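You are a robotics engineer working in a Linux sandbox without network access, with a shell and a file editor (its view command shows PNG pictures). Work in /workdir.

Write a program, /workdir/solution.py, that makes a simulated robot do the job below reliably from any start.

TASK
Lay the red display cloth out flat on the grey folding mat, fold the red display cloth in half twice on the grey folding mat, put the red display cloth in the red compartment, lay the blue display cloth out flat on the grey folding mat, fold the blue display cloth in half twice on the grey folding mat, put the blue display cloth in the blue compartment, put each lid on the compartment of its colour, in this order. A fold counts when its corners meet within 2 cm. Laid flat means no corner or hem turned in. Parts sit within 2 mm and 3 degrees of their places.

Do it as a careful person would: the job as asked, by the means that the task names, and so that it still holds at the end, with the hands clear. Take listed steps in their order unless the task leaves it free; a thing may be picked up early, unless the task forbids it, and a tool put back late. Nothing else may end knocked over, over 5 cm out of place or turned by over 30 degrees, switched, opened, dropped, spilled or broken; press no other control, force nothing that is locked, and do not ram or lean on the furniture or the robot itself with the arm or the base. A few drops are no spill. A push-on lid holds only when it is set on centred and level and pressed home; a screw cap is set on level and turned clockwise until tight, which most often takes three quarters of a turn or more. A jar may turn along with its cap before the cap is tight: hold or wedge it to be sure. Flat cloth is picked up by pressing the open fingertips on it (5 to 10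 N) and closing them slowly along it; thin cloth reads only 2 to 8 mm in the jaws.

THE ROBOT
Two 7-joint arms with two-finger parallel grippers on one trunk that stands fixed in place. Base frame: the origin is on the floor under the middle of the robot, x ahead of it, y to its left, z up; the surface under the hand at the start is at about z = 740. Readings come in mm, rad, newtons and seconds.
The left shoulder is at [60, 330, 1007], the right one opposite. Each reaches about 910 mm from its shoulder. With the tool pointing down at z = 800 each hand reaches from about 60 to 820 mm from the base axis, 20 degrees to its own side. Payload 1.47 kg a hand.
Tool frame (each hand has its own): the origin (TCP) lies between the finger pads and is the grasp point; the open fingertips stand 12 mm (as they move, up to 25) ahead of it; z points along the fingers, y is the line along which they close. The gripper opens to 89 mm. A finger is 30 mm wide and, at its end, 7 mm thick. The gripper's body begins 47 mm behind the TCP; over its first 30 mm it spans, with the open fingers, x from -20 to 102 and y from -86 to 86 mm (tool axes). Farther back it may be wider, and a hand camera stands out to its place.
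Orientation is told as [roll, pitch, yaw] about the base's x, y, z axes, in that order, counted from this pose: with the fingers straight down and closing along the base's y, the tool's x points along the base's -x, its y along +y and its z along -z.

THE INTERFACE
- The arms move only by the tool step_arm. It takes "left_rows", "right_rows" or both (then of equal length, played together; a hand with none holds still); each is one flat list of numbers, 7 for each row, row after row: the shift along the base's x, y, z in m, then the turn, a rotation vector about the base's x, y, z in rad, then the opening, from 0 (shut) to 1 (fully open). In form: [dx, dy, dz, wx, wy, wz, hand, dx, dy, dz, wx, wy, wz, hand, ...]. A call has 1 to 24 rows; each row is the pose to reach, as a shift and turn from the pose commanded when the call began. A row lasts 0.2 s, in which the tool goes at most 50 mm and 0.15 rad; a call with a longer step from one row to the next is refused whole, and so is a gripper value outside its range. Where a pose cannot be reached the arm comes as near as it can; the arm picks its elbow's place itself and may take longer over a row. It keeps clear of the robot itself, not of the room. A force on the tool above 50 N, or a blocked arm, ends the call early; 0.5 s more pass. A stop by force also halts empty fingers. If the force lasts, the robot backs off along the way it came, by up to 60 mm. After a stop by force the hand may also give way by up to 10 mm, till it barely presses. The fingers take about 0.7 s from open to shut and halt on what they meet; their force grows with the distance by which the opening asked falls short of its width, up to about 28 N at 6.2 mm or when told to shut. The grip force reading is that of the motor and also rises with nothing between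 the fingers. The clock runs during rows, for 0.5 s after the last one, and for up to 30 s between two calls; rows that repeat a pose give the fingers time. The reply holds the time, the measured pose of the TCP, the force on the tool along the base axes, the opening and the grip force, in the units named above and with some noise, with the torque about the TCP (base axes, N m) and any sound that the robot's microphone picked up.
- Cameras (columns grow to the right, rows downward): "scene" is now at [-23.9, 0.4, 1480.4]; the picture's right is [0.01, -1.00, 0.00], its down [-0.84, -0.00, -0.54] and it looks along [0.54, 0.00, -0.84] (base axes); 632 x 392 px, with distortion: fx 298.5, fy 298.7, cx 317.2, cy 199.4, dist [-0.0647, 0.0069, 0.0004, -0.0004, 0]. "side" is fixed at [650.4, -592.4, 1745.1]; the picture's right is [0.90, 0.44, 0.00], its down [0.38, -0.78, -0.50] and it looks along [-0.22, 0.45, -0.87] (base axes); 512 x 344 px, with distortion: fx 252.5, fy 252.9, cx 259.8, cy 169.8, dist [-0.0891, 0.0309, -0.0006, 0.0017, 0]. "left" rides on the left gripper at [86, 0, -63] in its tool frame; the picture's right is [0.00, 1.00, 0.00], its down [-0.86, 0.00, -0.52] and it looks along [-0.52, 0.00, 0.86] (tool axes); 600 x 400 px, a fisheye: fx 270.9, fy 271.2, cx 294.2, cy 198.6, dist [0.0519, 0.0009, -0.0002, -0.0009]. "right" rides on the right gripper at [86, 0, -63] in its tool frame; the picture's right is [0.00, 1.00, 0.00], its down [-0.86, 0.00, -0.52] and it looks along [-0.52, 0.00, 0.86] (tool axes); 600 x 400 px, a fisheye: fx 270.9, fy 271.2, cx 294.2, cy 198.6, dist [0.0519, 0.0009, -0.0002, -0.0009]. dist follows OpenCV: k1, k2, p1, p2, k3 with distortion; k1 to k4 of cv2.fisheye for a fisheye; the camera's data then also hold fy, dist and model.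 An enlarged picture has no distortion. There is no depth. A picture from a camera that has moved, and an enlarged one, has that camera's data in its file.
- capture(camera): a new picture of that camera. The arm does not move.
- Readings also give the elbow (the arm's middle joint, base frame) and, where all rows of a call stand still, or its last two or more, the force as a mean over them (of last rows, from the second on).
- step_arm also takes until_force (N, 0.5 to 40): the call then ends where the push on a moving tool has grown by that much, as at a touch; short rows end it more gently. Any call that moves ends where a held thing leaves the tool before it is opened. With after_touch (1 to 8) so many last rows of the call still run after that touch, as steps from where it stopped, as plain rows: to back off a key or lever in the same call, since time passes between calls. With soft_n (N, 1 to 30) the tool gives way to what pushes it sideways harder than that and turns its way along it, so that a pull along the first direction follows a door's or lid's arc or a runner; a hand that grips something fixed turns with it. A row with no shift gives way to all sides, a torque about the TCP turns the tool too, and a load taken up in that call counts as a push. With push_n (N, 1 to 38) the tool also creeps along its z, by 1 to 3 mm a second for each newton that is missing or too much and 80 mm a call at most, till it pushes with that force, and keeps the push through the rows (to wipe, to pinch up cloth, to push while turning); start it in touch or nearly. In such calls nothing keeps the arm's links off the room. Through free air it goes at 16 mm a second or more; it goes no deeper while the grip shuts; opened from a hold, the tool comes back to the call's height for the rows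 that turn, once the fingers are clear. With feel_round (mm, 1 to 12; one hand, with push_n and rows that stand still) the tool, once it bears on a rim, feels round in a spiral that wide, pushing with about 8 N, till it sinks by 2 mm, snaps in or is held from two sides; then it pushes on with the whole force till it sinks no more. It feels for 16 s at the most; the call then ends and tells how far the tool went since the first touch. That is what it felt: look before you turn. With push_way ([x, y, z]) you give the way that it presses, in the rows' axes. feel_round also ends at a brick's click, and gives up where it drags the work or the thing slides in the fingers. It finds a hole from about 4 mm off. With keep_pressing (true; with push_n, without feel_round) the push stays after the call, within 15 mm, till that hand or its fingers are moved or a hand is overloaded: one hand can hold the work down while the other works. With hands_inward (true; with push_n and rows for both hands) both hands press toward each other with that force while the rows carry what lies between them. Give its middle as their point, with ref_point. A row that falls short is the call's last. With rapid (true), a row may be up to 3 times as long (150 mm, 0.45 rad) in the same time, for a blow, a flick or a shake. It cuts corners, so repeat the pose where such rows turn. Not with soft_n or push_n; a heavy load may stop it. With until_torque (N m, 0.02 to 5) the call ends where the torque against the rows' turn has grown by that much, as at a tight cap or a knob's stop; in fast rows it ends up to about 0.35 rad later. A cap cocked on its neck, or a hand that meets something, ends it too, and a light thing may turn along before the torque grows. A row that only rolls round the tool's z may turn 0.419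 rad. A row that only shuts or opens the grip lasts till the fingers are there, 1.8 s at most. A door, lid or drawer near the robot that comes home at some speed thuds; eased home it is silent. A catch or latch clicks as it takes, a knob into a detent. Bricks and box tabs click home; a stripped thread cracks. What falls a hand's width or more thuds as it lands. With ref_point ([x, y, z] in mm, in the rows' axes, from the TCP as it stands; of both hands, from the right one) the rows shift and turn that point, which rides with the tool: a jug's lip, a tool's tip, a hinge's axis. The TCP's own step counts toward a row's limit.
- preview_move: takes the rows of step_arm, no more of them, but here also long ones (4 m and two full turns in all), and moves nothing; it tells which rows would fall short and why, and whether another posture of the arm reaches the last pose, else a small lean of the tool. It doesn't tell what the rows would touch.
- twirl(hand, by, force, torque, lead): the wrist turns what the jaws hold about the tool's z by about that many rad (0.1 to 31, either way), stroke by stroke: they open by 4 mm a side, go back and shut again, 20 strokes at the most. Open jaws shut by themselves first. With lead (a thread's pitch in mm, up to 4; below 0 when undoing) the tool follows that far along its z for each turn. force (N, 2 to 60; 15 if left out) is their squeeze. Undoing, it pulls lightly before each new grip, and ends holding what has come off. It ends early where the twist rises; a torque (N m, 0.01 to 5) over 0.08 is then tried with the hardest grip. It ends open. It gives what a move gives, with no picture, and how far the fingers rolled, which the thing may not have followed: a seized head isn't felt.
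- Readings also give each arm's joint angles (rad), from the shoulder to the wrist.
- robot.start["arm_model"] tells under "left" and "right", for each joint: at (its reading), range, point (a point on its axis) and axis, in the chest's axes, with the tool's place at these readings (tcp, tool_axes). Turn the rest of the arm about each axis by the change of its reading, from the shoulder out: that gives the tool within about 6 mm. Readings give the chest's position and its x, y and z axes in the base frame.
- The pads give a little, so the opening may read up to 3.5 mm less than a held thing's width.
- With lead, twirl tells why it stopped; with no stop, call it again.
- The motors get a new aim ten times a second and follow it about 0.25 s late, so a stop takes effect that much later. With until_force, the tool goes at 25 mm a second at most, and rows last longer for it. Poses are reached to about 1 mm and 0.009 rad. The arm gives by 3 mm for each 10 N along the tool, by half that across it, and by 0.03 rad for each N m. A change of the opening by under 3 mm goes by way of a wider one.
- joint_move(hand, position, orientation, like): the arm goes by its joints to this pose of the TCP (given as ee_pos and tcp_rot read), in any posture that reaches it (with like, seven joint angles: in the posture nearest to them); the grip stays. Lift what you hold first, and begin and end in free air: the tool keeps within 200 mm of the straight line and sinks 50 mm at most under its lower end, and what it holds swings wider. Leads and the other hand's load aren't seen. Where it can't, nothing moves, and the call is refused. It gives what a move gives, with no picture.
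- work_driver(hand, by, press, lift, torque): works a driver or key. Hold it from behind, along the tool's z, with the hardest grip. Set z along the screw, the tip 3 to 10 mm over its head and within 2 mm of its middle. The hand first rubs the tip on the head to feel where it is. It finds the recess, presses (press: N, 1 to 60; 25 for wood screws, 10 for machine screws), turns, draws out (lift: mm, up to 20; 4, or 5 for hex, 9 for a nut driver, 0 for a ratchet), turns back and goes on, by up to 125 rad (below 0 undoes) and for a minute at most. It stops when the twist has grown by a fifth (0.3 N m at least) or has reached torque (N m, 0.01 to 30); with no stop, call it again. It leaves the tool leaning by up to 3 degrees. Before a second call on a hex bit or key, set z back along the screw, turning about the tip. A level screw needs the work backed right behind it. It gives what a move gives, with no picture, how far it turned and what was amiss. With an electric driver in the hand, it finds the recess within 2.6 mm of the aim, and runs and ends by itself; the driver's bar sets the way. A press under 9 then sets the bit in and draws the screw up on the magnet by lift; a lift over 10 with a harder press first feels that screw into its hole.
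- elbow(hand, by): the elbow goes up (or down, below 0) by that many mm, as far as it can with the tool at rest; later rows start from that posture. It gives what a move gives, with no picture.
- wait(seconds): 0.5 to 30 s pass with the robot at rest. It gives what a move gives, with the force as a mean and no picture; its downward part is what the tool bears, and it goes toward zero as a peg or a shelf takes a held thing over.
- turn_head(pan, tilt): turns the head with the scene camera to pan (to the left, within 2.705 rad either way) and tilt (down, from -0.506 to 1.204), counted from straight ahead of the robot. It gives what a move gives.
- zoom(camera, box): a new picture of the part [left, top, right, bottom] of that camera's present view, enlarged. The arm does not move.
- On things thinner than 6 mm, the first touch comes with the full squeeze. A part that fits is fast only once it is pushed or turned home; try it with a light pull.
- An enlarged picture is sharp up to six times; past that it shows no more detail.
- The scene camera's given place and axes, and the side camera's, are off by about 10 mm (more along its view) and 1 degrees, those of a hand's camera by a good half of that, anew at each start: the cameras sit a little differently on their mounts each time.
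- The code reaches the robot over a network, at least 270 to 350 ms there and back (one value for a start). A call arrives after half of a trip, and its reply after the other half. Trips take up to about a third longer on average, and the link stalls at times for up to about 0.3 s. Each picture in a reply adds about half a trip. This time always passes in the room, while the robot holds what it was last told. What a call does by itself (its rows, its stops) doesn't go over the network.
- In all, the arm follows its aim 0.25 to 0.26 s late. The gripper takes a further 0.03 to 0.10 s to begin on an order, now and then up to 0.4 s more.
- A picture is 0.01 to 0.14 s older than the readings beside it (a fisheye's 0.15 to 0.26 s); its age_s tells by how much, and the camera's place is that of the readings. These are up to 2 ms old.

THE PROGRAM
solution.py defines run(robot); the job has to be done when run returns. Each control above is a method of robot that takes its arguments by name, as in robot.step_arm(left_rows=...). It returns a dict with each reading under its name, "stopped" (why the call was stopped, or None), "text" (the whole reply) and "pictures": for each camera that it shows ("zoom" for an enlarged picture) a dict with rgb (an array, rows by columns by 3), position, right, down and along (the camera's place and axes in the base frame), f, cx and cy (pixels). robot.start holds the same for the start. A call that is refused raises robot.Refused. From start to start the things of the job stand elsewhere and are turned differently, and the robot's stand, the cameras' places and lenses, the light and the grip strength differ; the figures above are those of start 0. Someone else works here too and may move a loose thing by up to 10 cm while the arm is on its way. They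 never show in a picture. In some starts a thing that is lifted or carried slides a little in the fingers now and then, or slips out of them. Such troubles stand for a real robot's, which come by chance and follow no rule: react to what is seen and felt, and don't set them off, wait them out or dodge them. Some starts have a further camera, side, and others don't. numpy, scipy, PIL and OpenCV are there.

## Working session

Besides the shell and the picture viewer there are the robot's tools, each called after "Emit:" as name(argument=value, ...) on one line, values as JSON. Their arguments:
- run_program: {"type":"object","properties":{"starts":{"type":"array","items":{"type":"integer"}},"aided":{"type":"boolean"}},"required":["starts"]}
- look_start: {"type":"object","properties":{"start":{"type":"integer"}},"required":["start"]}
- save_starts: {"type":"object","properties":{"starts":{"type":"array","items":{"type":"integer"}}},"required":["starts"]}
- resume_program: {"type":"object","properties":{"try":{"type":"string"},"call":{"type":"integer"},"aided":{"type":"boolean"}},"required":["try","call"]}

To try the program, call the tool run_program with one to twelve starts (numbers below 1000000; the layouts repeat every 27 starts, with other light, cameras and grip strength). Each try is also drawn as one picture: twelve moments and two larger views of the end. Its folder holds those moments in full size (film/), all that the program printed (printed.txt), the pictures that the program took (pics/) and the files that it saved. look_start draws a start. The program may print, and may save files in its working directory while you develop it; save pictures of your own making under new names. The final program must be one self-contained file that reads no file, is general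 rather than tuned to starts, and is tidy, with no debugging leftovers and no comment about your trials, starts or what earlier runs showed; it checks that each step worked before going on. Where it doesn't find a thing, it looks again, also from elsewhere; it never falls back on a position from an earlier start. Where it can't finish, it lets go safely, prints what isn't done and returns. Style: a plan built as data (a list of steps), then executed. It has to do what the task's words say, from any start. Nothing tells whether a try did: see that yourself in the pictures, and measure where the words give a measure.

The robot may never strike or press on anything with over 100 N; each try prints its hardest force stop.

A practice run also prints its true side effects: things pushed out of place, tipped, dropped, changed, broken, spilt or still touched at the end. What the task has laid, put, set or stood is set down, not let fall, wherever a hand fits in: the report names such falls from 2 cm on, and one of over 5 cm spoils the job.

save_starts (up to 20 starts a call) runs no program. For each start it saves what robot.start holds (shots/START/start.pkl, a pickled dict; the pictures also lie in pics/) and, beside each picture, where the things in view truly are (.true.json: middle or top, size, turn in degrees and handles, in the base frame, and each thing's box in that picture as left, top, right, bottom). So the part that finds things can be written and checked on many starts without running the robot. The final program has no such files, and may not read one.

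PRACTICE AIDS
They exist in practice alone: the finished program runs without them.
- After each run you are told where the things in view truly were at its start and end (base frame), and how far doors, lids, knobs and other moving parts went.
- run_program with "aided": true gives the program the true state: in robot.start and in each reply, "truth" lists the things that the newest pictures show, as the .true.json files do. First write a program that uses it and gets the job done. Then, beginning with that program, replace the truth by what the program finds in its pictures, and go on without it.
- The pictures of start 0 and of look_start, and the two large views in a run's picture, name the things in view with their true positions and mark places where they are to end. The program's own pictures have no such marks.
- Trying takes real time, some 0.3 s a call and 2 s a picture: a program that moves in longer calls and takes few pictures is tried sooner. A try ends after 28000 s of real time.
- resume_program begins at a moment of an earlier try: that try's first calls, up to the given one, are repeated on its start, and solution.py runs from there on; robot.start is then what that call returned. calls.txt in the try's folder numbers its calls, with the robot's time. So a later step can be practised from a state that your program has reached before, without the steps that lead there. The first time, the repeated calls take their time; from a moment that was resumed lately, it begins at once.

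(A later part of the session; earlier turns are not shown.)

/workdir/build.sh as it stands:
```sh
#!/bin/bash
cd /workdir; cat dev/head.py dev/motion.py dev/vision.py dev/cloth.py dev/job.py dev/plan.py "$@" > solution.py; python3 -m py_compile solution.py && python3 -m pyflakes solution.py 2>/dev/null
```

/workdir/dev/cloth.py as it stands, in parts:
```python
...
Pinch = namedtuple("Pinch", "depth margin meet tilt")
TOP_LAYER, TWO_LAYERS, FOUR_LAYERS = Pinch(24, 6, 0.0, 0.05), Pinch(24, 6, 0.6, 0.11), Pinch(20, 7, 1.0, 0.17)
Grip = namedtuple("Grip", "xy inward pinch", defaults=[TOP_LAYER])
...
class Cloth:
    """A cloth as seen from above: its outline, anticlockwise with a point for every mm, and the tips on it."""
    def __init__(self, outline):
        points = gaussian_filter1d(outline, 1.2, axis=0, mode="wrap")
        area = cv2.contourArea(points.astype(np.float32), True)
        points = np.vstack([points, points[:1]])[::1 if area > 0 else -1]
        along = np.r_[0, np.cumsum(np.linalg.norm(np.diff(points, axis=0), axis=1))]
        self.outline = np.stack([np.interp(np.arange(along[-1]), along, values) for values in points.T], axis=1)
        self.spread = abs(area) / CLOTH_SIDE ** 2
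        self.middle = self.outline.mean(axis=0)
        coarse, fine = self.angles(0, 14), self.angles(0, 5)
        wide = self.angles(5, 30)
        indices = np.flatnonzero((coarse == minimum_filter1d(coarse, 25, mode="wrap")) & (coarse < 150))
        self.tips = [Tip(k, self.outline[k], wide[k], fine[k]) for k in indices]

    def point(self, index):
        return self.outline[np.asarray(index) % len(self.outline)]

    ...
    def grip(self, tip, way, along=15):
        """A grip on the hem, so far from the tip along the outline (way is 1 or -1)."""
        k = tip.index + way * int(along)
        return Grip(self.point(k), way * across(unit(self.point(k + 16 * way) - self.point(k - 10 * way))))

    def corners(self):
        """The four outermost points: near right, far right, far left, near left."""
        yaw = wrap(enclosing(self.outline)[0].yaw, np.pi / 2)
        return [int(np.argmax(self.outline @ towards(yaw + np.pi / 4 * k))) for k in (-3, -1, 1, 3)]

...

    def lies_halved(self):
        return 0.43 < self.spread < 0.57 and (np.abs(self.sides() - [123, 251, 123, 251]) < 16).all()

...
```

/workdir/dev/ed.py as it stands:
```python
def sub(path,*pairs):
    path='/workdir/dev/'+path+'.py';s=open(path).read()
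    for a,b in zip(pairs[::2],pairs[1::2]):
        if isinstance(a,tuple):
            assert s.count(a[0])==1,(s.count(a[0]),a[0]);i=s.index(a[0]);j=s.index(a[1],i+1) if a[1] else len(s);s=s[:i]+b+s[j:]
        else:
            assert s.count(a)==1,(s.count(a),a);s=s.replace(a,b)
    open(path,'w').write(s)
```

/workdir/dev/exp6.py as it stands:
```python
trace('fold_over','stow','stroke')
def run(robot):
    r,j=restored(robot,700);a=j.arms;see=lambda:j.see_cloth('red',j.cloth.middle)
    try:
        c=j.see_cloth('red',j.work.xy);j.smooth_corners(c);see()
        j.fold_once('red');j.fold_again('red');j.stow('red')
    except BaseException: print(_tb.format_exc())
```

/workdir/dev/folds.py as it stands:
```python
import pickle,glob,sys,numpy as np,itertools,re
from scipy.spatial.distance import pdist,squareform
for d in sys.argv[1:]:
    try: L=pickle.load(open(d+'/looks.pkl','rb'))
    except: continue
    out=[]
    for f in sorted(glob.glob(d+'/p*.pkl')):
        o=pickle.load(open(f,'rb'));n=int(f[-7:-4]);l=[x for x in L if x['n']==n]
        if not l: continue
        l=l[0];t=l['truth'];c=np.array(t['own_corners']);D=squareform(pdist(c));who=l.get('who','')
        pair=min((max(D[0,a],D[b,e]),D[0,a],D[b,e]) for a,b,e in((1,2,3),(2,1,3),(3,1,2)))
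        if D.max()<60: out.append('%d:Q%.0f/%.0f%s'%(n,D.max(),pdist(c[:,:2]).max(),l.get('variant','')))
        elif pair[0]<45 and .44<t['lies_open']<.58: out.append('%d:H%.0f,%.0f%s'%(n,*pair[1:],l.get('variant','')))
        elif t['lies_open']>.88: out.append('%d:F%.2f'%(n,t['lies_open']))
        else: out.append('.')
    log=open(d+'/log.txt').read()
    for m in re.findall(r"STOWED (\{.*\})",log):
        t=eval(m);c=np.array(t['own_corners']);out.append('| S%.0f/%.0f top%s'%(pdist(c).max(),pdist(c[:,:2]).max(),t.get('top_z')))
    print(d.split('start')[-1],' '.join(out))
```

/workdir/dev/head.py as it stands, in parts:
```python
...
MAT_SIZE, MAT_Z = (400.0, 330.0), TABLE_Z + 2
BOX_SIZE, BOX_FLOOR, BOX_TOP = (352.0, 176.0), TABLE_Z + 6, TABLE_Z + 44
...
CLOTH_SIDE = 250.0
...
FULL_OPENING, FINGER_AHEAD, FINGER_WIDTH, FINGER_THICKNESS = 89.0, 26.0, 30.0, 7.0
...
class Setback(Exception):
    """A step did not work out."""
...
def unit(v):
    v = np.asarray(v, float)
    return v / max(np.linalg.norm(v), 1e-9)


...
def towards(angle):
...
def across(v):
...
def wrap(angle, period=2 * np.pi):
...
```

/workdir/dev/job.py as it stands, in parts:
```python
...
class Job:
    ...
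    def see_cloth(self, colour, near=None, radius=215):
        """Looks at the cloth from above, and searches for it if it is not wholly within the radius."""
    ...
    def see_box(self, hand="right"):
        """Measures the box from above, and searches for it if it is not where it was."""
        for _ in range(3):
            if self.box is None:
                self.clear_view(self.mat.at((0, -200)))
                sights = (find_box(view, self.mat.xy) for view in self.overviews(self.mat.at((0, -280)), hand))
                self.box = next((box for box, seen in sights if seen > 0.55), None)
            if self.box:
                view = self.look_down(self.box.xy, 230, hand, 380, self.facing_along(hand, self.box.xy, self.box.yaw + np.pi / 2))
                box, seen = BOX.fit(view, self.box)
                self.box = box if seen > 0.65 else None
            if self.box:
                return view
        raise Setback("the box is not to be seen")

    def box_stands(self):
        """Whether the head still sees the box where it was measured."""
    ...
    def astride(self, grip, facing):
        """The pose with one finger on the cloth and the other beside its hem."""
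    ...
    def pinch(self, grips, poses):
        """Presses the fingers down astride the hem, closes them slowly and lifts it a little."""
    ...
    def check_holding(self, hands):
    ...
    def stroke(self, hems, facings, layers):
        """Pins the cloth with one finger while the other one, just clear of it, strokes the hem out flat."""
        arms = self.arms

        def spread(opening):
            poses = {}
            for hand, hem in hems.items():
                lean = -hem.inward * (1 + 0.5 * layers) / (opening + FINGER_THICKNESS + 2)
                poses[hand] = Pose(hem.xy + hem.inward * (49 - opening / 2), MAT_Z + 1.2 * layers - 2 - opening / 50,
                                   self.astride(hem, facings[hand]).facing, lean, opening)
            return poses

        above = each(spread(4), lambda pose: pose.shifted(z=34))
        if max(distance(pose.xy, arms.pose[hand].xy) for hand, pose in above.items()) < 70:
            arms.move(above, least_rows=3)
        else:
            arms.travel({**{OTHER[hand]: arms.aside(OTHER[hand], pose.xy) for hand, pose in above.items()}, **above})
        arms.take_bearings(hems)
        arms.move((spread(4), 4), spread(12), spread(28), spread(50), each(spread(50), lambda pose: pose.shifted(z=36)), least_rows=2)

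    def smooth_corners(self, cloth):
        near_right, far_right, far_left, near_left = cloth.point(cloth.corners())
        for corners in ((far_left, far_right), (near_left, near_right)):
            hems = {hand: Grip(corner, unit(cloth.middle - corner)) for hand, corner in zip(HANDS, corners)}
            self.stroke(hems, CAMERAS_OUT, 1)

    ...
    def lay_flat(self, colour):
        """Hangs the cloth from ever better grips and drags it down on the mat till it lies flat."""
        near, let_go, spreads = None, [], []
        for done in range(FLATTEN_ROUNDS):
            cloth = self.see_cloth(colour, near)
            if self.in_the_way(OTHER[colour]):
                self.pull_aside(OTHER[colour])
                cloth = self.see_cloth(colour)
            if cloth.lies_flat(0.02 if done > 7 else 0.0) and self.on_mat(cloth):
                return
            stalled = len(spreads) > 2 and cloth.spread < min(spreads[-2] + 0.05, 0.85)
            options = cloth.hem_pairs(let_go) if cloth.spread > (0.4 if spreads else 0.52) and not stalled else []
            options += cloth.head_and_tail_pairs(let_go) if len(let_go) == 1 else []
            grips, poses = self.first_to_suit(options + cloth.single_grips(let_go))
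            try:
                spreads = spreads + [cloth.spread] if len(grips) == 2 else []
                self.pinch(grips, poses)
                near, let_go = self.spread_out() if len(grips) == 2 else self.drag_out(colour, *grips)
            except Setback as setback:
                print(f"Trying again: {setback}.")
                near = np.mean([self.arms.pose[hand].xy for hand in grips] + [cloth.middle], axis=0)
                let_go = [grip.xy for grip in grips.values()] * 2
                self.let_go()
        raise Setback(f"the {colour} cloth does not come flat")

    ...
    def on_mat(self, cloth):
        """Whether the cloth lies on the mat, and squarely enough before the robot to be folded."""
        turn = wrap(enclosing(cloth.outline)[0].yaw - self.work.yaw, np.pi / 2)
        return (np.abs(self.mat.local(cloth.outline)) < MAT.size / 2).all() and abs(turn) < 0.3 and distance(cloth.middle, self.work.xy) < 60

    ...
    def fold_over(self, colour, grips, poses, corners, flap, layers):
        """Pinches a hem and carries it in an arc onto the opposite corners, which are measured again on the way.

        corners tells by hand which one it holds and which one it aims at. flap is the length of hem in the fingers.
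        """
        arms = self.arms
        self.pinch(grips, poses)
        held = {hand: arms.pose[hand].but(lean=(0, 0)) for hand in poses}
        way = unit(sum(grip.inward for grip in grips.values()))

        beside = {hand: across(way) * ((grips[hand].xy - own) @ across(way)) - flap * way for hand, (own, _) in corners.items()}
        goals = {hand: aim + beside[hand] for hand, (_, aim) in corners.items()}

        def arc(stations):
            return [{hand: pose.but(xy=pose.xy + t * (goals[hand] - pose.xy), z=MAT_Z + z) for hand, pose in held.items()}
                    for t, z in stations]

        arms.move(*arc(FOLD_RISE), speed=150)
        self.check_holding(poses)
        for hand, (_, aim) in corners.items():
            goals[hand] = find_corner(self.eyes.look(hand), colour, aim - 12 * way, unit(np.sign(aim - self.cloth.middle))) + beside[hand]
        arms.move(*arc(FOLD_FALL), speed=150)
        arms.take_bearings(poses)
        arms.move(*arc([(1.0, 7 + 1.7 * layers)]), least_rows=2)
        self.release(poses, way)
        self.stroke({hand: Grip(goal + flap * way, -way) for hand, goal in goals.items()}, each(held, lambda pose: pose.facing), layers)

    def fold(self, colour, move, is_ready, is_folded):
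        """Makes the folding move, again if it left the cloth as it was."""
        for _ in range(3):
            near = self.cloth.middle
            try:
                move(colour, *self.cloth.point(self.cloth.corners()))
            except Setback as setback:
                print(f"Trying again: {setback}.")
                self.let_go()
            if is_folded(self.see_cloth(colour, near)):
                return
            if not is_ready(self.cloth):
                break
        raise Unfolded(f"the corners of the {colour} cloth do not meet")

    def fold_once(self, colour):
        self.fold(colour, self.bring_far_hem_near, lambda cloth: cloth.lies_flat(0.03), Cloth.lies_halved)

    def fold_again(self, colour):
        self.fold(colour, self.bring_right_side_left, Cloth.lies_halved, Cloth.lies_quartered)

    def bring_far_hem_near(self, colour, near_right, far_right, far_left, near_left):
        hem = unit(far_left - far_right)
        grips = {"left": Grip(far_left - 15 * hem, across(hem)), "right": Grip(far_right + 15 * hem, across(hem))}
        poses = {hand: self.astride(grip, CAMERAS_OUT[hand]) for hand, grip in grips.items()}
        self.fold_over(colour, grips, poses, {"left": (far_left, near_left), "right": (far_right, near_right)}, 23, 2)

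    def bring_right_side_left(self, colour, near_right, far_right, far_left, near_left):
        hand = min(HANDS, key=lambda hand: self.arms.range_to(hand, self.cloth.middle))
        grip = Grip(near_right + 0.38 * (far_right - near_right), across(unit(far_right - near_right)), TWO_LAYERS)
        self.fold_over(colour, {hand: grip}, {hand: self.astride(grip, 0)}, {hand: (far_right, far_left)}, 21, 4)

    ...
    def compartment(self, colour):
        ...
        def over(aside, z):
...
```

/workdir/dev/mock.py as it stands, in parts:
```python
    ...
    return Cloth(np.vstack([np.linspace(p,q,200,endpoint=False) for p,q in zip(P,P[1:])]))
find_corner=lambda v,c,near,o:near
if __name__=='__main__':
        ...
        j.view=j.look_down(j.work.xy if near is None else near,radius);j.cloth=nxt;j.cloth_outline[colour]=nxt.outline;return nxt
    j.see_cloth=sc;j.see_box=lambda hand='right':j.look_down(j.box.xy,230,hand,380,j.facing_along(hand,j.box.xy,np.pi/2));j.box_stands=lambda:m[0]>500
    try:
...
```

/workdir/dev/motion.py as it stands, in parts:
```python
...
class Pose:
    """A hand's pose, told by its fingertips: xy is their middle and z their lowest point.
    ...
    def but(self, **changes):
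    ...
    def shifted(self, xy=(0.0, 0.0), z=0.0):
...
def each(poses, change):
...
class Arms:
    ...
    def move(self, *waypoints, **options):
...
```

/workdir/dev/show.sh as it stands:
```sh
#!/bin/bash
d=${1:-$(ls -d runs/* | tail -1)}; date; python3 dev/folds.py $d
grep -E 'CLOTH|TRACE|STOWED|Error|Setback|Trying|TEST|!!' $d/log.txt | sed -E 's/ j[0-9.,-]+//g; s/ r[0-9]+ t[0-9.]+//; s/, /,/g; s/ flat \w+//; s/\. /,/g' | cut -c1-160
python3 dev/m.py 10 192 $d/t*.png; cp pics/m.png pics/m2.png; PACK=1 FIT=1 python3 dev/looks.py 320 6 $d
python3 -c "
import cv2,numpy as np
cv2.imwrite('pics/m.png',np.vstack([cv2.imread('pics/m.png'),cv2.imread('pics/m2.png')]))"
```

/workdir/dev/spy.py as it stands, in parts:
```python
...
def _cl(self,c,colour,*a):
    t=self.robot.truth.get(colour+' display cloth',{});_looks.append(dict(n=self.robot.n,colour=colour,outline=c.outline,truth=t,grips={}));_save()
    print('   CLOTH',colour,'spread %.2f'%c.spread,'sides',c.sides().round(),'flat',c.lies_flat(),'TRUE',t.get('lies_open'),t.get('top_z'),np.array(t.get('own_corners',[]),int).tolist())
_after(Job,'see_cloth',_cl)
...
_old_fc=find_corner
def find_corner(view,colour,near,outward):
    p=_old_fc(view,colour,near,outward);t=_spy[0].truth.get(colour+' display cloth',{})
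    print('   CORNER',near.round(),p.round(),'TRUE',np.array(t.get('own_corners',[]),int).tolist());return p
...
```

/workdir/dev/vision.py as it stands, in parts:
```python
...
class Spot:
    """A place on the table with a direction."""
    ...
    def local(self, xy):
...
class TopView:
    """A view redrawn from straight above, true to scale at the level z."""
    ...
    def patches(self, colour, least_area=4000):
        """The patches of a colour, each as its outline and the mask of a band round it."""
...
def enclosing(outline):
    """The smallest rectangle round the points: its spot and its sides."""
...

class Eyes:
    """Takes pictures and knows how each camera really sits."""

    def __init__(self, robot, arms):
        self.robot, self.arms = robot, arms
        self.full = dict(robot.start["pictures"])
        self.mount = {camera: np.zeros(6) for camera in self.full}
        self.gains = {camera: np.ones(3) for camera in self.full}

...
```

```bash
cd /workdir; dev/show.sh
```

```text
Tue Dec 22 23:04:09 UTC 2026
4 3:F0.98 9:F0.97 22:H7,11 35:Q18/18 39:Q18/18
   CLOTH red spread 1.03 sides [239,255,247,253.] TRUE 0.98 754.0 [[340,195,750],[588,199,754],[606,-40,743],[367,-45,753]]
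   TRACE1 stro l557,173,33 w4.3 r571,-12,31 w3.8 | 340,195,8 588,199,12 606,-40,1 367,-45,11
   TRACE2 stro l571,193,34 w49.4 r588,-26,34 w50.1 | 342,197,8 594,205,11 609,-40,1 367,-45,11
   TRACE3 stro l375,166,32 w4.2 r395,-19,32 w4.4 | 342,197,8 594,205,11 609,-40,1 367,-45,11
   TRACE4 stro l358,180,35 w50.2 r383,-36,34 w49.4 | 342,198,6 594,205,11 609,-40,1 365,-48,14
   CLOTH red spread 1.02 sides [245,251,253,252.] TRUE 0.97 756.0 [[342,198,748],[594,205,753],[609,-40,743],[365,-48,756]]
   TRACE5 fold l587,192,13 w29.7 r598,-26,15 w29.7 | 342,198,6 594,205,11 609,-40,1 365,-48,14
   TRACE6 fold l601,193,0 w2.5 r613,-26,0 w2.5 | 370,203,7 603,193,13 615,-40,1 392,-45,14
   TRACE7 fold l596,193,20 w2.5 r607,-27,20 w2.5 | 370,203,7 597,193,32 609,-41,21 391,-45,14
   TRACE8 fold l480,189,84 w2.5 r496,-33,84 w2.5 | 369,203,6 481,189,96 498,-46,85 392,-45,14
   TRACE9 fold l394,185,21 w2.5 r410,-23,20 w2.5 | 367,203,6 395,185,33 412,-37,21 392,-43,15
   TRACE10 fold l390,185,9 w2.5 r404,-23,10 w2.5 | 366,203,7 391,185,22 406,-37,11 393,-43,16
   TRACE11 fold l380,185,49 w15.6 r392,-24,49 w16.2 | 365,203,6 375,194,8 396,-39,15 391,-46,13
   TRACE12 stro l415,186,33 w3.8 r427,-21,33 w4.4 | 365,203,6 375,194,8 396,-39,15 391,-46,13
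   TRACE13 stro l389,185,35 w49.8 r405,-23,35 w49.7 | 365,203,5 371,201,7 382,-39,15 390,-46,12
   CLOTH red spread 0.53 sides [124,261,128,246.] TRUE 0.51 757.0 [[365,203,747],[371,201,749],[382,-39,757],[390,-46,754]]
   TRACE14 fold l427,-35,15 w29.6 | 365,203,5 371,201,7 382,-39,15 390,-46,12
#24 pinch<fold_over  | L n15 [430.3,-36.8,769.3] F[0,0,3] w7.7 g3 !! stopped in row 10 (left hand): the held thing left the tool; the commanded pose is now the 
   TRACE15 fold l430,-34,1 w7.7 | 365,203,5 371,200,7 383,-41,17 394,-45,10
   TRACE16 fold l430,-30,1 w4.4 | 365,203,5 371,200,7 391,-30,30 395,-32,17
   TRACE17 fold l427,-23,17 w1.9 | 366,204,5 372,202,7 394,-8,41 392,-20,32
   TRACE18 fold l420,86,81 w1.9 | 368,208,5 374,205,7 382,99,93 382,86,92
   TRACE19 fold l416,188,17 w1.9 | 368,209,5 374,206,6 394,202,24 381,198,31
   TRACE20 fold l417,194,14 w1.9 | 369,212,5 375,210,7 396,207,20 384,205,28
   TRACE21 fold l418,205,54 w16.0 | 369,213,4 374,210,5 385,211,6 372,204,14
   TRACE22 stro l418,168,38 w4.1 | 369,213,4 374,210,5 385,211,6 372,204,14
   TRACE23 stro l416,191,36 w49.6 | 369,210,3 374,208,4 385,208,6 369,200,10
   CLOTH red spread 0.27 sides [128,123,126,127.] TRUE 0.27 763.0 [[369,210,745],[374,208,746],[385,208,748],[369,200,752]]
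   TRACE24 stow | 369,210,3 374,208,4 385,208,6 369,200,10
   TRACE25 stow | 369,210,3 374,208,4 385,208,6 369,200,10
   CLOTH red spread 0.27 sides [128,125,126,127.] TRUE 0.27 763.0 [[369,210,745],[374,208,746],[385,208,748],[369,200,752]]
   TRACE26 stow r432,86,13 w27.2 | 369,210,3 374,208,4 385,208,6 369,200,10
   TRACE27 stow r432,102,0 w1.9 | 369,214,4 375,212,5 386,211,5 372,196,13
   TRACE28 stow r431,108,20 w1.9 | 369,216,4 375,213,5 387,213,5 371,199,9
   TRACE29 stow r387,-46,130 w1.9 | 329,-46,1 418,20,1 429,11,3 344,-32,26
   TRACE30 stow r385,-236,15 w1.9 | 317,-116,13 392,-84,53 400,-90,61 331,-139,7
   TRACE31 stow r385,-240,74 w28.1 | 317,-116,13 392,-84,53 400,-90,61 331,-139,6
   TRACE32 stow | 317,-116,13 392,-84,53 400,-90,61 331,-139,6
```

View /workdir/pics/m.png

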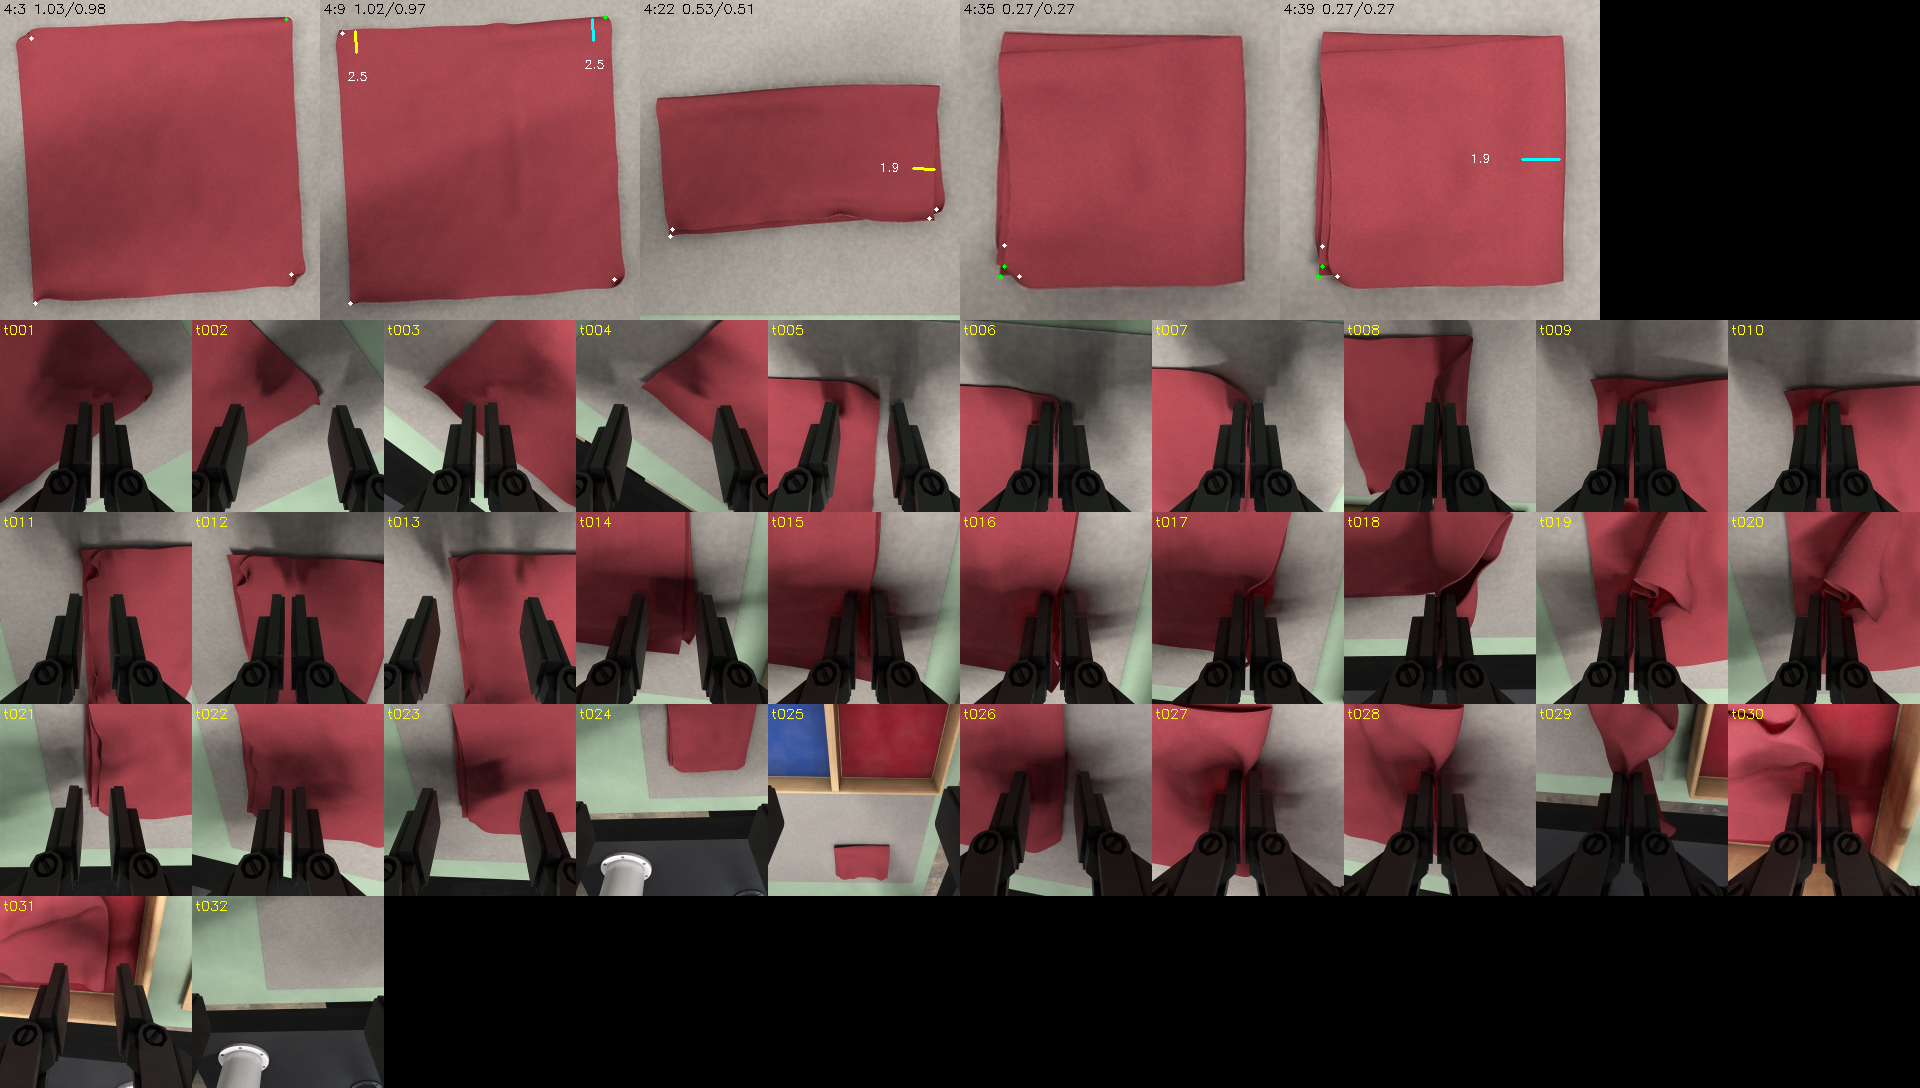

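```bash
cd /workdir/dev; python3 - <<'E'
from ed import sub
sub('job',('        arms.move({hand: arms.pose[hand].but(z=MAT_Z + 130)}','        self.check_holding([hand])\n        opened'),'''        start = self.compartment(colour).local(grip.xy)[1]
        arms.move(over(min(start, 215), MAT_Z + 12), over(min(start, 150), MAT_Z + 18), speed=100)
        if not self.box_stands():
            raise Setback("the box has moved")
        self.check_holding([hand])
        arms.move(over(112, BOX_TOP + 12), over(55, BOX_TOP + 12), over(-42, BOX_FLOOR + 10), speed=80)
''','0.38 * (far_right - near_right)','AT * (far_right - near_right)','FLATTEN_ROUNDS = 12\n','FLATTEN_ROUNDS = 12\nAT = 0.14\n',
'(1 + 0.5 * layers) /','1.5 * np.log2(layers) /')
E
cd ..; python3 dev/mock.py | cut -c1-100 | grep -v '^ '; head -3 runs/015_start4/calls.txt; tail -2 runs/015_start4/calls.txt
./build.sh dev/spy.py dev/res.py dev/exp6.py
```

```text
(440, 86) Traceback (most recent call last):
Setback: the box has moved

(490, -64) Traceback (most recent call last):
Setback: the box has moved

(640, 86) ok 530
(640, 36) ok 530
(590, -64) ok 607
(440, -114) Traceback (most recent call last):
Setback: the box has moved

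(540, -14) ok 604
1 2.7 s step_arm
2 3.1 s capture
3 3.8 s zoom
223 506.0 s zoom
224 506.5 s zoom
```

Emit:
resume_program(try="010_start4", call=141, aided=true)

```text
start 4: the program ran to its end; ended at 457 s after 46 calls; force stops 0; side effects: none; picture: runs/016_start4/film.png
truly, at the start (base frame, mm): red display cloth middle [428.0, 343.0, 761.0], its own corners [[455.0, 323.0, 741.0], [434.0, 263.0, 758.0], [375.0, 241.0, 744.0], [394.0, 419.0, 742.0]], 24% lying open; grey folding mat top [490.0, 86.0, 742.0], turned -90.0 degrees; red compartment top [387.0, -197.0, 746.0], turned -90.0 degrees; blue display cloth middle [621.0, 428.0, 761.0], its own corners [[603.0, 453.0, 742.0], [625.0, 504.0, 753.0], [720.0, 486.0, 741.0], [545.0, 415.0, 741.0]], 22% lying open; blue compartment top [563.0, -197.0, 746.0], turned -90.0 degrees; red box lid middle [598.0, -419.0, 756.0], turned 156.0 degrees; blue box lid middle [378.0, -419.0, 756.0], turned -90.0 degrees; cloth box middle [475.0, -197.0, 762.0], turned -90.0 degrees
truly, at the end (base frame, mm): red display cloth middle [526.0, 76.0, 744.0], its own corners [[368.0, 165.0, 748.0], [610.0, 215.0, 750.0], [672.0, -17.0, 743.0], [445.0, -72.0, 756.0]], 97% lying open; grey folding mat top [490.0, 86.0, 742.0], turned -90.0 degrees; red compartment top [387.0, -197.0, 746.0], turned -90.0 degrees; blue display cloth middle [621.0, 428.0, 761.0], its own corners [[603.0, 453.0, 742.0], [625.0, 504.0, 753.0], [720.0, 486.0, 741.0], [545.0, 415.0, 741.0]], 22% lying open; blue compartment top [563.0, -197.0, 746.0], turned -90.0 degrees; red box lid middle [598.0, -419.0, 756.0], turned 156.0 degrees; blue box lid middle [378.0, -419.0, 756.0], turned -90.0 degrees;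 cloth box middle [475.0, -197.0, 762.0], turned -90.0 degrees
```

```bash
cd /workdir; dev/show.sh
```

```text
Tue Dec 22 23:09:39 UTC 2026
4 3:F0.98 9:F0.99 16:F0.97 23:F0.97 30:F0.97
   CLOTH red spread 1.03 sides [239,255,247,253.] TRUE 0.98 754.0 [[340,195,750],[588,199,754],[606,-40,743],[367,-45,753]]
   TRACE1 stro l557,174,33 w4.3 r570,-13,30 w3.8 | 340,195,8 588,199,12 606,-40,1 367,-45,11
   TRACE2 stro l570,191,34 w49.8 r588,-26,35 w50.5 | 352,201,8 599,212,11 625,-32,1 382,-41,11
   TRACE3 stro l376,165,32 w2.6 r397,-17,33 w4.8 | 352,201,8 599,212,11 625,-32,1 382,-41,11
   TRACE4 stro l357,181,34 w49.8 r381,-36,35 w49.4 | 342,208,6 591,212,11 616,-30,1 369,-41,14
   CLOTH red spread 1.05 sides [250,255,248,254.] TRUE 0.99 756.0 [[342,208,748],[591,212,753],[616,-30,743],[369,-41,756]]
   TRACE5 fold l581,206,13 w29.7 r604,-17,14 w29.7 | 342,208,6 591,212,11 616,-30,1 369,-41,14
   TRACE6 fold l598,208,1 w0.1 r620,-14,0 w2.5 | 351,188,6 595,212,1 622,-29,1 400,-56,15
   TRACE7 fold l591,208,20 w0.1 r614,-16,19 w2.5 | 351,188,6 598,211,9 616,-30,21 400,-56,14
Trying again: the cloth is not in the fingers.
   CLOTH red spread 1.03 sides [240,257,247,254.] TRUE 0.97 756.0 [[351,188,748],[598,212,750],[634,-26,744],[400,-56,756]]
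   TRACE8 fold l588,206,14 w29.5 r624,-17,13 w29.9 | 351,188,6 598,212,8 634,-26,2 400,-56,14
   TRACE9 fold l604,207,1 w0.0 r640,-14,0 w2.2 | 358,174,6 601,211,1 642,-24,2 424,-65,15
   TRACE10 fold l597,207,19 w0.0 r633,-16,20 w2.2 | 359,175,6 603,212,9 636,-26,22 424,-66,14
Trying again: the cloth is not in the fingers.
   CLOTH red spread 1.02 sides [239,254,247,254.] TRUE 0.97 756.0 [[359,175,748],[603,213,750],[654,-22,743],[424,-66,756]]
   TRACE11 fold l595,205,14 w29.5 r645,-12,14 w30.4 | 359,175,6 603,213,8 654,-22,1 424,-66,14
   TRACE12 fold l610,208,1 w0.1 r658,-9,0 w2.3 | 368,165,6 609,214,1 661,-20,1 445,-72,15
   TRACE13 fold l603,208,19 w0.1 r651,-10,19 w2.3 | 368,165,6 610,215,8 654,-21,20 445,-72,14
Trying again: the cloth is not in the fingers.
   CLOTH red spread 1.03 sides [238,253,248,254.] TRUE 0.97 756.0 [[368,165,748],[610,215,750],[672,-17,743],[445,-72,756]]
```

View /workdir/pics/m.png

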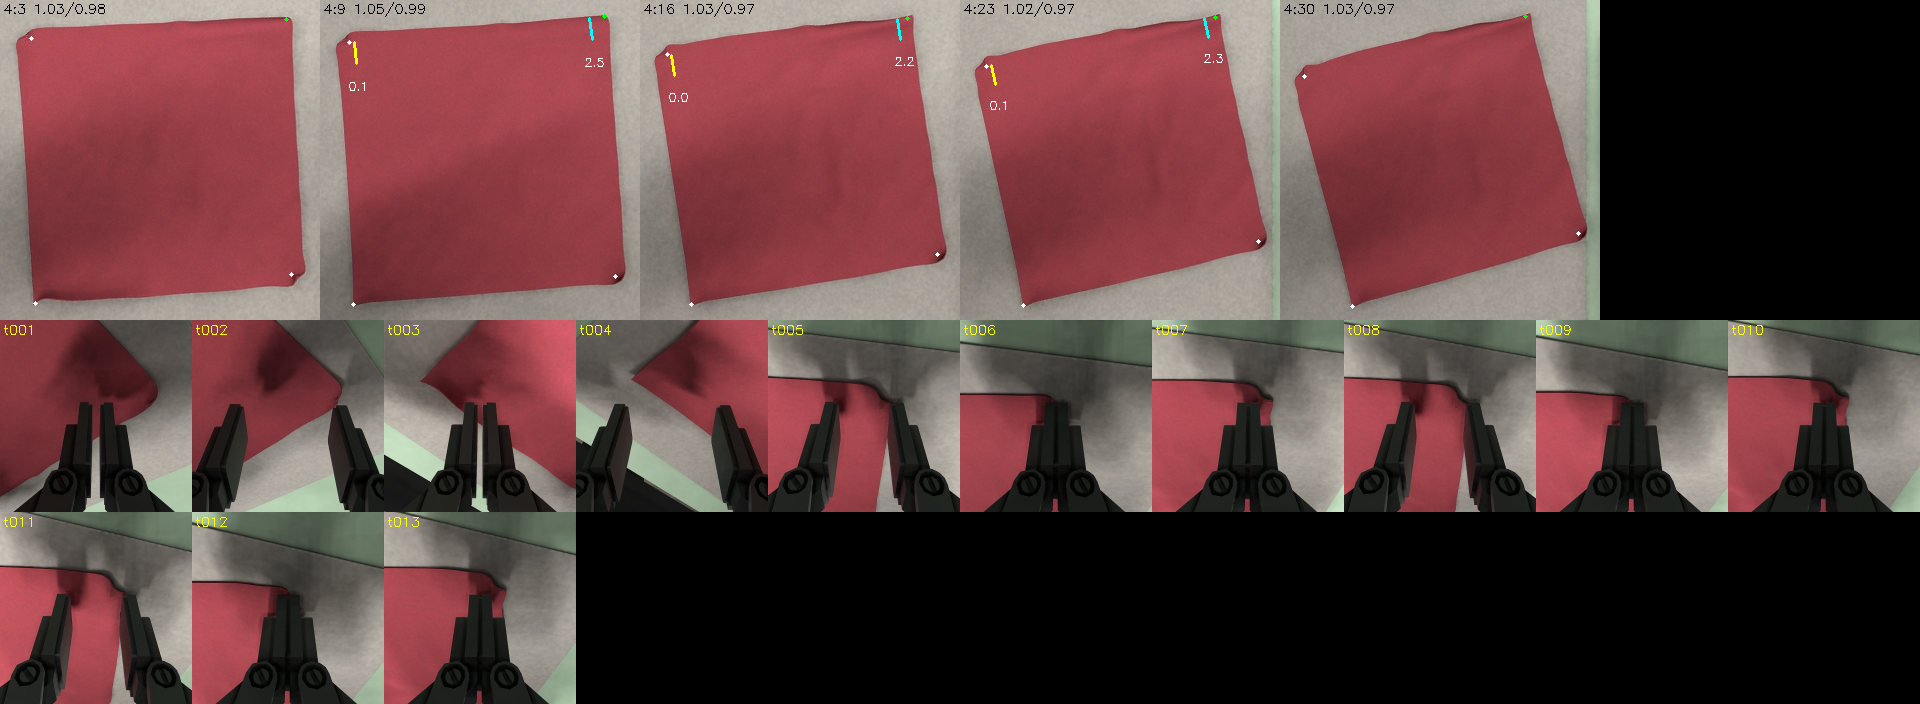

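```bash
cd /workdir/dev; python3 - <<'E'
from ed import sub
sub('vision',('def find_corner(','class Eyes'),'''def squared_corner(points, yaw, outward):
    """The corner, on the outward side, of the rectangle with that yaw round the points."""
    axes = np.array([axis * np.sign(axis @ outward) for axis in Spot(0, 0, yaw).axes])
    return (points @ axes.T).max(axis=0) @ axes


def find_corner(view, colour, near, yaw, outward):
    """The squared corner of the cloth that lies close to the place."""
    outlines = [outline for outline, _ in TopView(view, near, 45, MAT_Z + 1, 1).patches(colour, 200)]
    if not outlines:
        raise Setback(f"a corner of the {colour} cloth is not where it was")
    return squared_corner(np.vstack(outlines), yaw, outward)


''')
sub('cloth',('    def corners(self)','    def lies_halved'),'''    def extremes(self):
        """The indices of the four outermost points: near right, far right, far left, near left."""
        return [int(np.argmax(self.outline @ towards(self.yaw + np.pi / 4 * k))) for k in (-3, -1, 1, 3)]

    def corners(self):
        """Where the sides would meet at the four outermost points if no corner were bent."""
        return np.array([squared_corner(self.point(k + np.arange(-40, 41)), self.yaw, self.point(k) - self.middle)
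                         for k in self.extremes()])

    def sides(self):
        """The lengths of the right, far, left and near side."""
        return np.linalg.norm(np.roll(self.corners(), -1, axis=0) - self.corners(), axis=1)

    def corners_cut(self):
        """How much is missing at each corner."""
        return cdist(self.corners(), self.outline).min(axis=1)

    def lies_open(self):
        return self.spread > 0.95 and self.sides().min() > 0.94 * CLOTH_SIDE

    def lies_flat(self, slack=0.0):
        return (self.spread > 0.99 - slack / 400 and self.sides().min() > CLOTH_SIDE - 4 - slack
                and self.corners_cut().max() < 7 + slack)

''','        self.middle = self.outline.mean(axis=0)\n','        self.middle, self.yaw = self.outline.mean(axis=0), wrap(enclosing(self.outline)[0].yaw, np.pi / 2)\n',
'Pinch(24, 6, 0.0, 0.05)','Pinch(24, 8, 0.0, 0.045)')
sub('job',('        def spread(opening):','        above = each(spread'),'''        def spread(opening, clear=1 + 0.5 * layers):
            lean = clear / (opening + FINGER_THICKNESS + 2)
            return {hand: Pose(hem.xy + hem.inward * (51 - opening / 2), MAT_Z + 1.2 * layers - 2.5 - opening / 50,
                               self.astride(hem, facings[hand]).facing, -lean * hem.inward, opening) for hand, hem in hems.items()}

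''',('        arms.move((spread(4), 4)','    def smooth_corners'),'''        arms.move((spread(4), 4), spread(12), spread(26), spread(40), spread(40, 0), (spread(40, 0), IRONING_ROWS), least_rows=2)
        arms.move(each(spread(40), lambda pose: pose.shifted(z=36)), least_rows=2)

''','AT = 0.14\n','AT, ALONG, IRONING_ROWS = 0.14, 15, 10\n',
'cloth.point(cloth.corners())\n        for corners','cloth.corners()\n        for corners',
'''            if cloth.lies_flat(0.02 if done > 7 else 0.0) and self.on_mat(cloth):
                return
''','''            if cloth.lies_open() and self.on_mat(cloth):
                self.smooth_corners(cloth)
                cloth = self.see_cloth(colour, cloth.middle)
                if cloth.lies_flat(max(0, done - 6)) and self.on_mat(cloth):
                    return
''','wrap(enclosing(cloth.outline)[0].yaw - self.work.yaw','wrap(cloth.yaw - self.work.yaw',
'aim - 12 * way, unit(np.sign(aim - self.cloth.middle)))','aim - 20 * way, self.cloth.yaw, aim - self.cloth.middle)',
'''        for _ in range(3):
            near = self.cloth.middle
            try:
                move(colour, *self.cloth.point(self.cloth.corners()))''','''        for extra in (0, 3, 6):
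            near = self.cloth.middle
            try:
                move(colour, pinch._replace(depth=pinch.depth + extra, margin=pinch.margin + extra), *self.cloth.corners())''',
'def fold(self, colour, move,','def fold(self, colour, move, pinch,',
'self.bring_far_hem_near, lambda cloth: cloth.lies_flat(0.03),','self.bring_far_hem_near, TOP_LAYER, Cloth.lies_open,',
'self.bring_right_side_left, Cloth','self.bring_right_side_left, TWO_LAYERS, Cloth',
'def bring_far_hem_near(self, colour,','def bring_far_hem_near(self, colour, pinch,','def bring_right_side_left(self, colour,','def bring_right_side_left(self, colour, pinch,',
'Grip(far_left - 15 * hem, across(hem)), "right": Grip(far_right + 15 * hem, across(hem))','Grip(far_left - ALONG * hem, across(hem), pinch), "right": Grip(far_right + ALONG * hem, across(hem), pinch)',
'near_right)), TWO_LAYERS)','near_right)), pinch)','}, 23, 2)','}, pinch.depth - 1, 2)','}, 21, 4)','}, pinch.depth - 3, 4)',
'self.cloth.point(self.cloth.corners())\n        grip','self.cloth.corners()\n        grip')
sub('spy','def find_corner(view,colour,near,outward):\n    p=_old_fc(view,colour,near,outward)','def find_corner(view,colour,near,*a):\n    p=_old_fc(view,colour,near,*a)',"'flat',c.lies_flat(),","'cut',c.corners_cut().round(),")
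sub('mock','lambda v,c,near,o:near','lambda v,c,near,*o:near','m[0]>500','True')
E
cd ..; python3 dev/mock.py | cut -c1-100 | grep -v '^ '
./build.sh dev/spy.py dev/res.py dev/exp6.py
```

```text
(440, 86) ok 666
(490, -64) ok 747
(640, 86) ok 673
(640, 36) ok 673
(590, -64) ok 749
(440, -114) ok 739
(540, -14) ok 748
```

Emit:
resume_program(try="010_start4", call=141, aided=true)

```text
start 4: the program ran to its end; ended at 520 s after 89 calls; force stops 0; side effects: none; picture: runs/017_start4/film.png
truly, at the start (base frame, mm): red display cloth middle [428.0, 343.0, 761.0], its own corners [[455.0, 323.0, 741.0], [434.0, 263.0, 758.0], [375.0, 241.0, 744.0], [394.0, 419.0, 742.0]], 24% lying open; grey folding mat top [490.0, 86.0, 742.0], turned -90.0 degrees; red compartment top [387.0, -197.0, 746.0], turned -90.0 degrees; blue display cloth middle [621.0, 428.0, 761.0], its own corners [[603.0, 453.0, 742.0], [625.0, 504.0, 753.0], [720.0, 486.0, 741.0], [545.0, 415.0, 741.0]], 22% lying open; blue compartment top [563.0, -197.0, 746.0], turned -90.0 degrees; red box lid middle [598.0, -419.0, 756.0], turned 156.0 degrees; blue box lid middle [378.0, -419.0, 756.0], turned -90.0 degrees; cloth box middle [475.0, -197.0, 762.0], turned -90.0 degrees
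truly, at the end (base frame, mm): red display cloth middle [380.0, -169.0, 755.0], its own corners [[313.0, -116.0, 766.0], [319.0, -116.0, 769.0], [320.0, -116.0, 774.0], [306.0, -144.0, 747.0]], 25% lying open; grey folding mat top [490.0, 86.0, 742.0], turned -90.0 degrees; red compartment top [387.0, -197.0, 746.0], turned -90.0 degrees; blue display cloth middle [621.0, 428.0, 761.0], its own corners [[603.0, 453.0, 742.0], [625.0, 504.0, 753.0], [720.0, 486.0, 741.0], [545.0, 415.0, 741.0]], 22% lying open; blue compartment top [563.0, -197.0, 746.0], turned -90.0 degrees; red box lid middle [598.0, -419.0, 756.0], turned 156.0 degrees; blue box lid middle [378.0, -419.0, 756.0], turned -90.0 degrees; cloth box middle [475.0, -197.0, 762.0], turned -90.0 degrees
```

```bash
cd /workdir; dev/show.sh; grep -E 'stroke.* n2[0-9]' runs/017*/log.txt | sed -E 's/ j[0-9.,-]+//g' | cut -c1-170
```

```text
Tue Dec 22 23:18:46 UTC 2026
4 3:F0.98 11:F0.98 25:H6,4 38:Q9/9 42:Q9/9
   CLOTH red spread 1.03 sides [252,259,257,255.] cut [9,3,9,1.] TRUE 0.98 754.0 [[340,195,750],[588,199,754],[606,-40,743],[367,-45,753]]
   TRACE1 stro l564,176,32 w4.3 r571,-12,30 w3.8 | 340,195,8 588,199,12 606,-40,1 367,-45,11
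   TRACE2 stro l576,190,0 w39.6 r585,-22,0 w40.3 | 341,196,8 597,212,0 613,-40,1 367,-45,11
   TRACE3 stro l575,191,33 w39.6 r585,-23,34 w40.3 | 341,196,8 594,208,10 611,-40,1 367,-45,11
   TRACE4 stro l375,164,31 w3.6 r388,-20,32 w4.9 | 341,196,8 594,208,10 611,-40,1 367,-45,11
   TRACE5 stro l365,176,0 w39.8 r378,-33,0 w39.4 | 341,198,0 594,208,10 611,-40,1 359,-56,0
   TRACE6 stro l364,176,35 w39.8 r377,-34,35 w39.4 | 340,198,6 594,208,10 611,-40,1 362,-51,14
   CLOTH red spread 1.04 sides [255,258,257,258.] cut [4,3,3,2.] TRUE 0.98 756.0 [[340,198,748],[594,208,752],[611,-40,743],[362,-51,756]]
   TRACE7 fold l590,197,14 w32.4 r602,-30,14 w32.5 | 340,198,6 594,208,10 611,-40,1 362,-51,14
   TRACE8 fold l607,198,0 w1.5 r620,-27,0 w2.3 | 370,198,6 607,208,10 622,-37,1 395,-52,14
   TRACE9 fold l599,198,20 w1.5 r613,-28,19 w2.3 | 370,198,6 600,208,30 615,-38,21 394,-52,14
   TRACE10 fold l481,192,84 w1.5 r497,-35,83 w2.3 | 370,198,6 481,202,94 499,-45,84 394,-52,14
   TRACE11 fold l396,183,19 w1.5 r416,-38,20 w2.3 | 370,198,6 396,193,29 418,-49,21 394,-51,15
   TRACE12 fold l390,182,10 w1.5 r409,-40,9 w2.3 | 370,198,6 390,192,20 411,-50,10 392,-51,15
   TRACE13 fold l378,181,50 w15.7 r398,-40,49 w15.9 | 370,198,6 377,194,5 404,-50,15 392,-53,12
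   TRACE14 stro l415,184,34 w3.8 r435,-37,32 w3.8 | 370,198,6 377,194,5 404,-50,15 392,-53,12
   TRACE15 stro l399,182,1 w40.3 r418,-39,1 w39.5 | 371,198,1 376,194,1 386,-53,2 389,-58,1
   TRACE16 stro l396,182,35 w39.8 r418,-39,35 w39.5 | 370,198,5 375,194,5 392,-52,14 391,-55,11
   CLOTH red spread 0.53 sides [128,263,129,260.] cut [3,3,2,2.] TRUE 0.51 756.0 [[370,198,747],[375,194,747],[392,-52,756],[391,-55,753]]
   TRACE17 fold l403,-50,14 w29.6 | 370,198,5 375,194,5 392,-52,14 391,-55,11
   TRACE18 fold l408,-49,0 w2.3 | 367,190,5 372,186,6 390,-52,14 393,-52,13
   TRACE19 fold l405,-41,19 w2.3 | 367,190,5 372,186,5 388,-44,33 391,-45,32
   TRACE20 fold l398,69,83 w2.3 | 367,190,5 372,186,5 381,69,96 383,68,95
   TRACE21 fold l388,171,19 w2.3 | 367,195,3 373,192,4 371,171,32 373,170,31
   TRACE22 fold l387,179,13 w2.3 | 368,201,1 373,198,3 370,178,27 373,178,26
   TRACE23 fold l385,190,54 w15.7 | 368,200,2 373,198,3 370,203,4 369,195,8
   TRACE24 stro l388,151,37 w3.7 | 368,200,2 373,198,3 370,203,4 369,195,8
   TRACE25 stro l388,168,3 w40.0 | 368,200,1 373,198,2 369,203,2 367,195,5
   TRACE26 stro l386,168,36 w39.8 | 368,200,1 373,198,3 370,203,3 367,195,6
   CLOTH red spread 0.28 sides [132,134,133,134.] cut [3,2,5,6.] TRUE 0.27 765.0 [[368,200,743],[373,198,745],[370,203,745],[367,195,748]]
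   TRACE27 stow | 368,200,1 373,198,3 370,203,3 367,195,6
   TRACE28 stow | 368,200,1 373,198,3 370,203,3 367,195,6
   CLOTH red spread 0.27 sides [132,132,132,133.] cut [3,2,3,5.] TRUE 0.27 765.0 [[368,200,743],[373,198,745],[370,203,745],[367,195,748]]
   TRACE29 stow r433,76,14 w27.0 | 368,200,1 373,198,3 370,203,3 367,195,6
   TRACE30 stow r435,91,1 w1.0 | 367,203,1 372,201,3 369,205,3 365,195,6
   TRACE31 stow r433,97,20 w1.0 | 367,206,1 372,204,3 369,207,3 366,198,6
   TRACE32 stow r386,-47,17 w1.0 | 326,89,2 331,86,4 329,89,5 311,55,1
   TRACE33 stow r387,-239,13 w1.0 | 313,-116,24 319,-116,27 320,-116,32 306,-144,5
   TRACE34 stow r386,-243,74 w27.6 | 313,-116,24 319,-116,27 320,-116,32 306,-144,5
   TRACE35 stow | 313,-116,24 319,-116,27 320,-116,32 306,-144,5
#5 stroke<smooth_corners  r29 t397.1 | L n22 [576.4,190.0,767.4] F[0,-1,4] w39.6 g0 | R n22 [585.7,-23.1,767.8] F[0,1,4] w40.3 g0
#7 stroke<smooth_corners  r46 t404.6 | L n20 [377.9,162.3,799.5] F[0,0,0] w3.6 g0 | R n20 [390.6,-18.6,801.1] F[-1,-1,-1] w4.9 g0
#8 stroke<smooth_corners  r65 t410.4 | L n22 [365.4,176.2,767.8] F[1,0,4] w39.8 g0 | R n22 [378.3,-33.9,767.5] F[0,1,4] w39.4 g0
#22 stroke<fold_over  r184 t444.9 | L n22 [399.0,182.6,768.5] F[1,0,5] w40.3 g1 | R n22 [418.9,-39.7,768.9] F[1,-1,4] w39.5 g0
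#35 stroke<fold_over  r312 t480.8 | L n22 [388.0,168.2,770.3] F[-1,0,6] w40.0 g0
```

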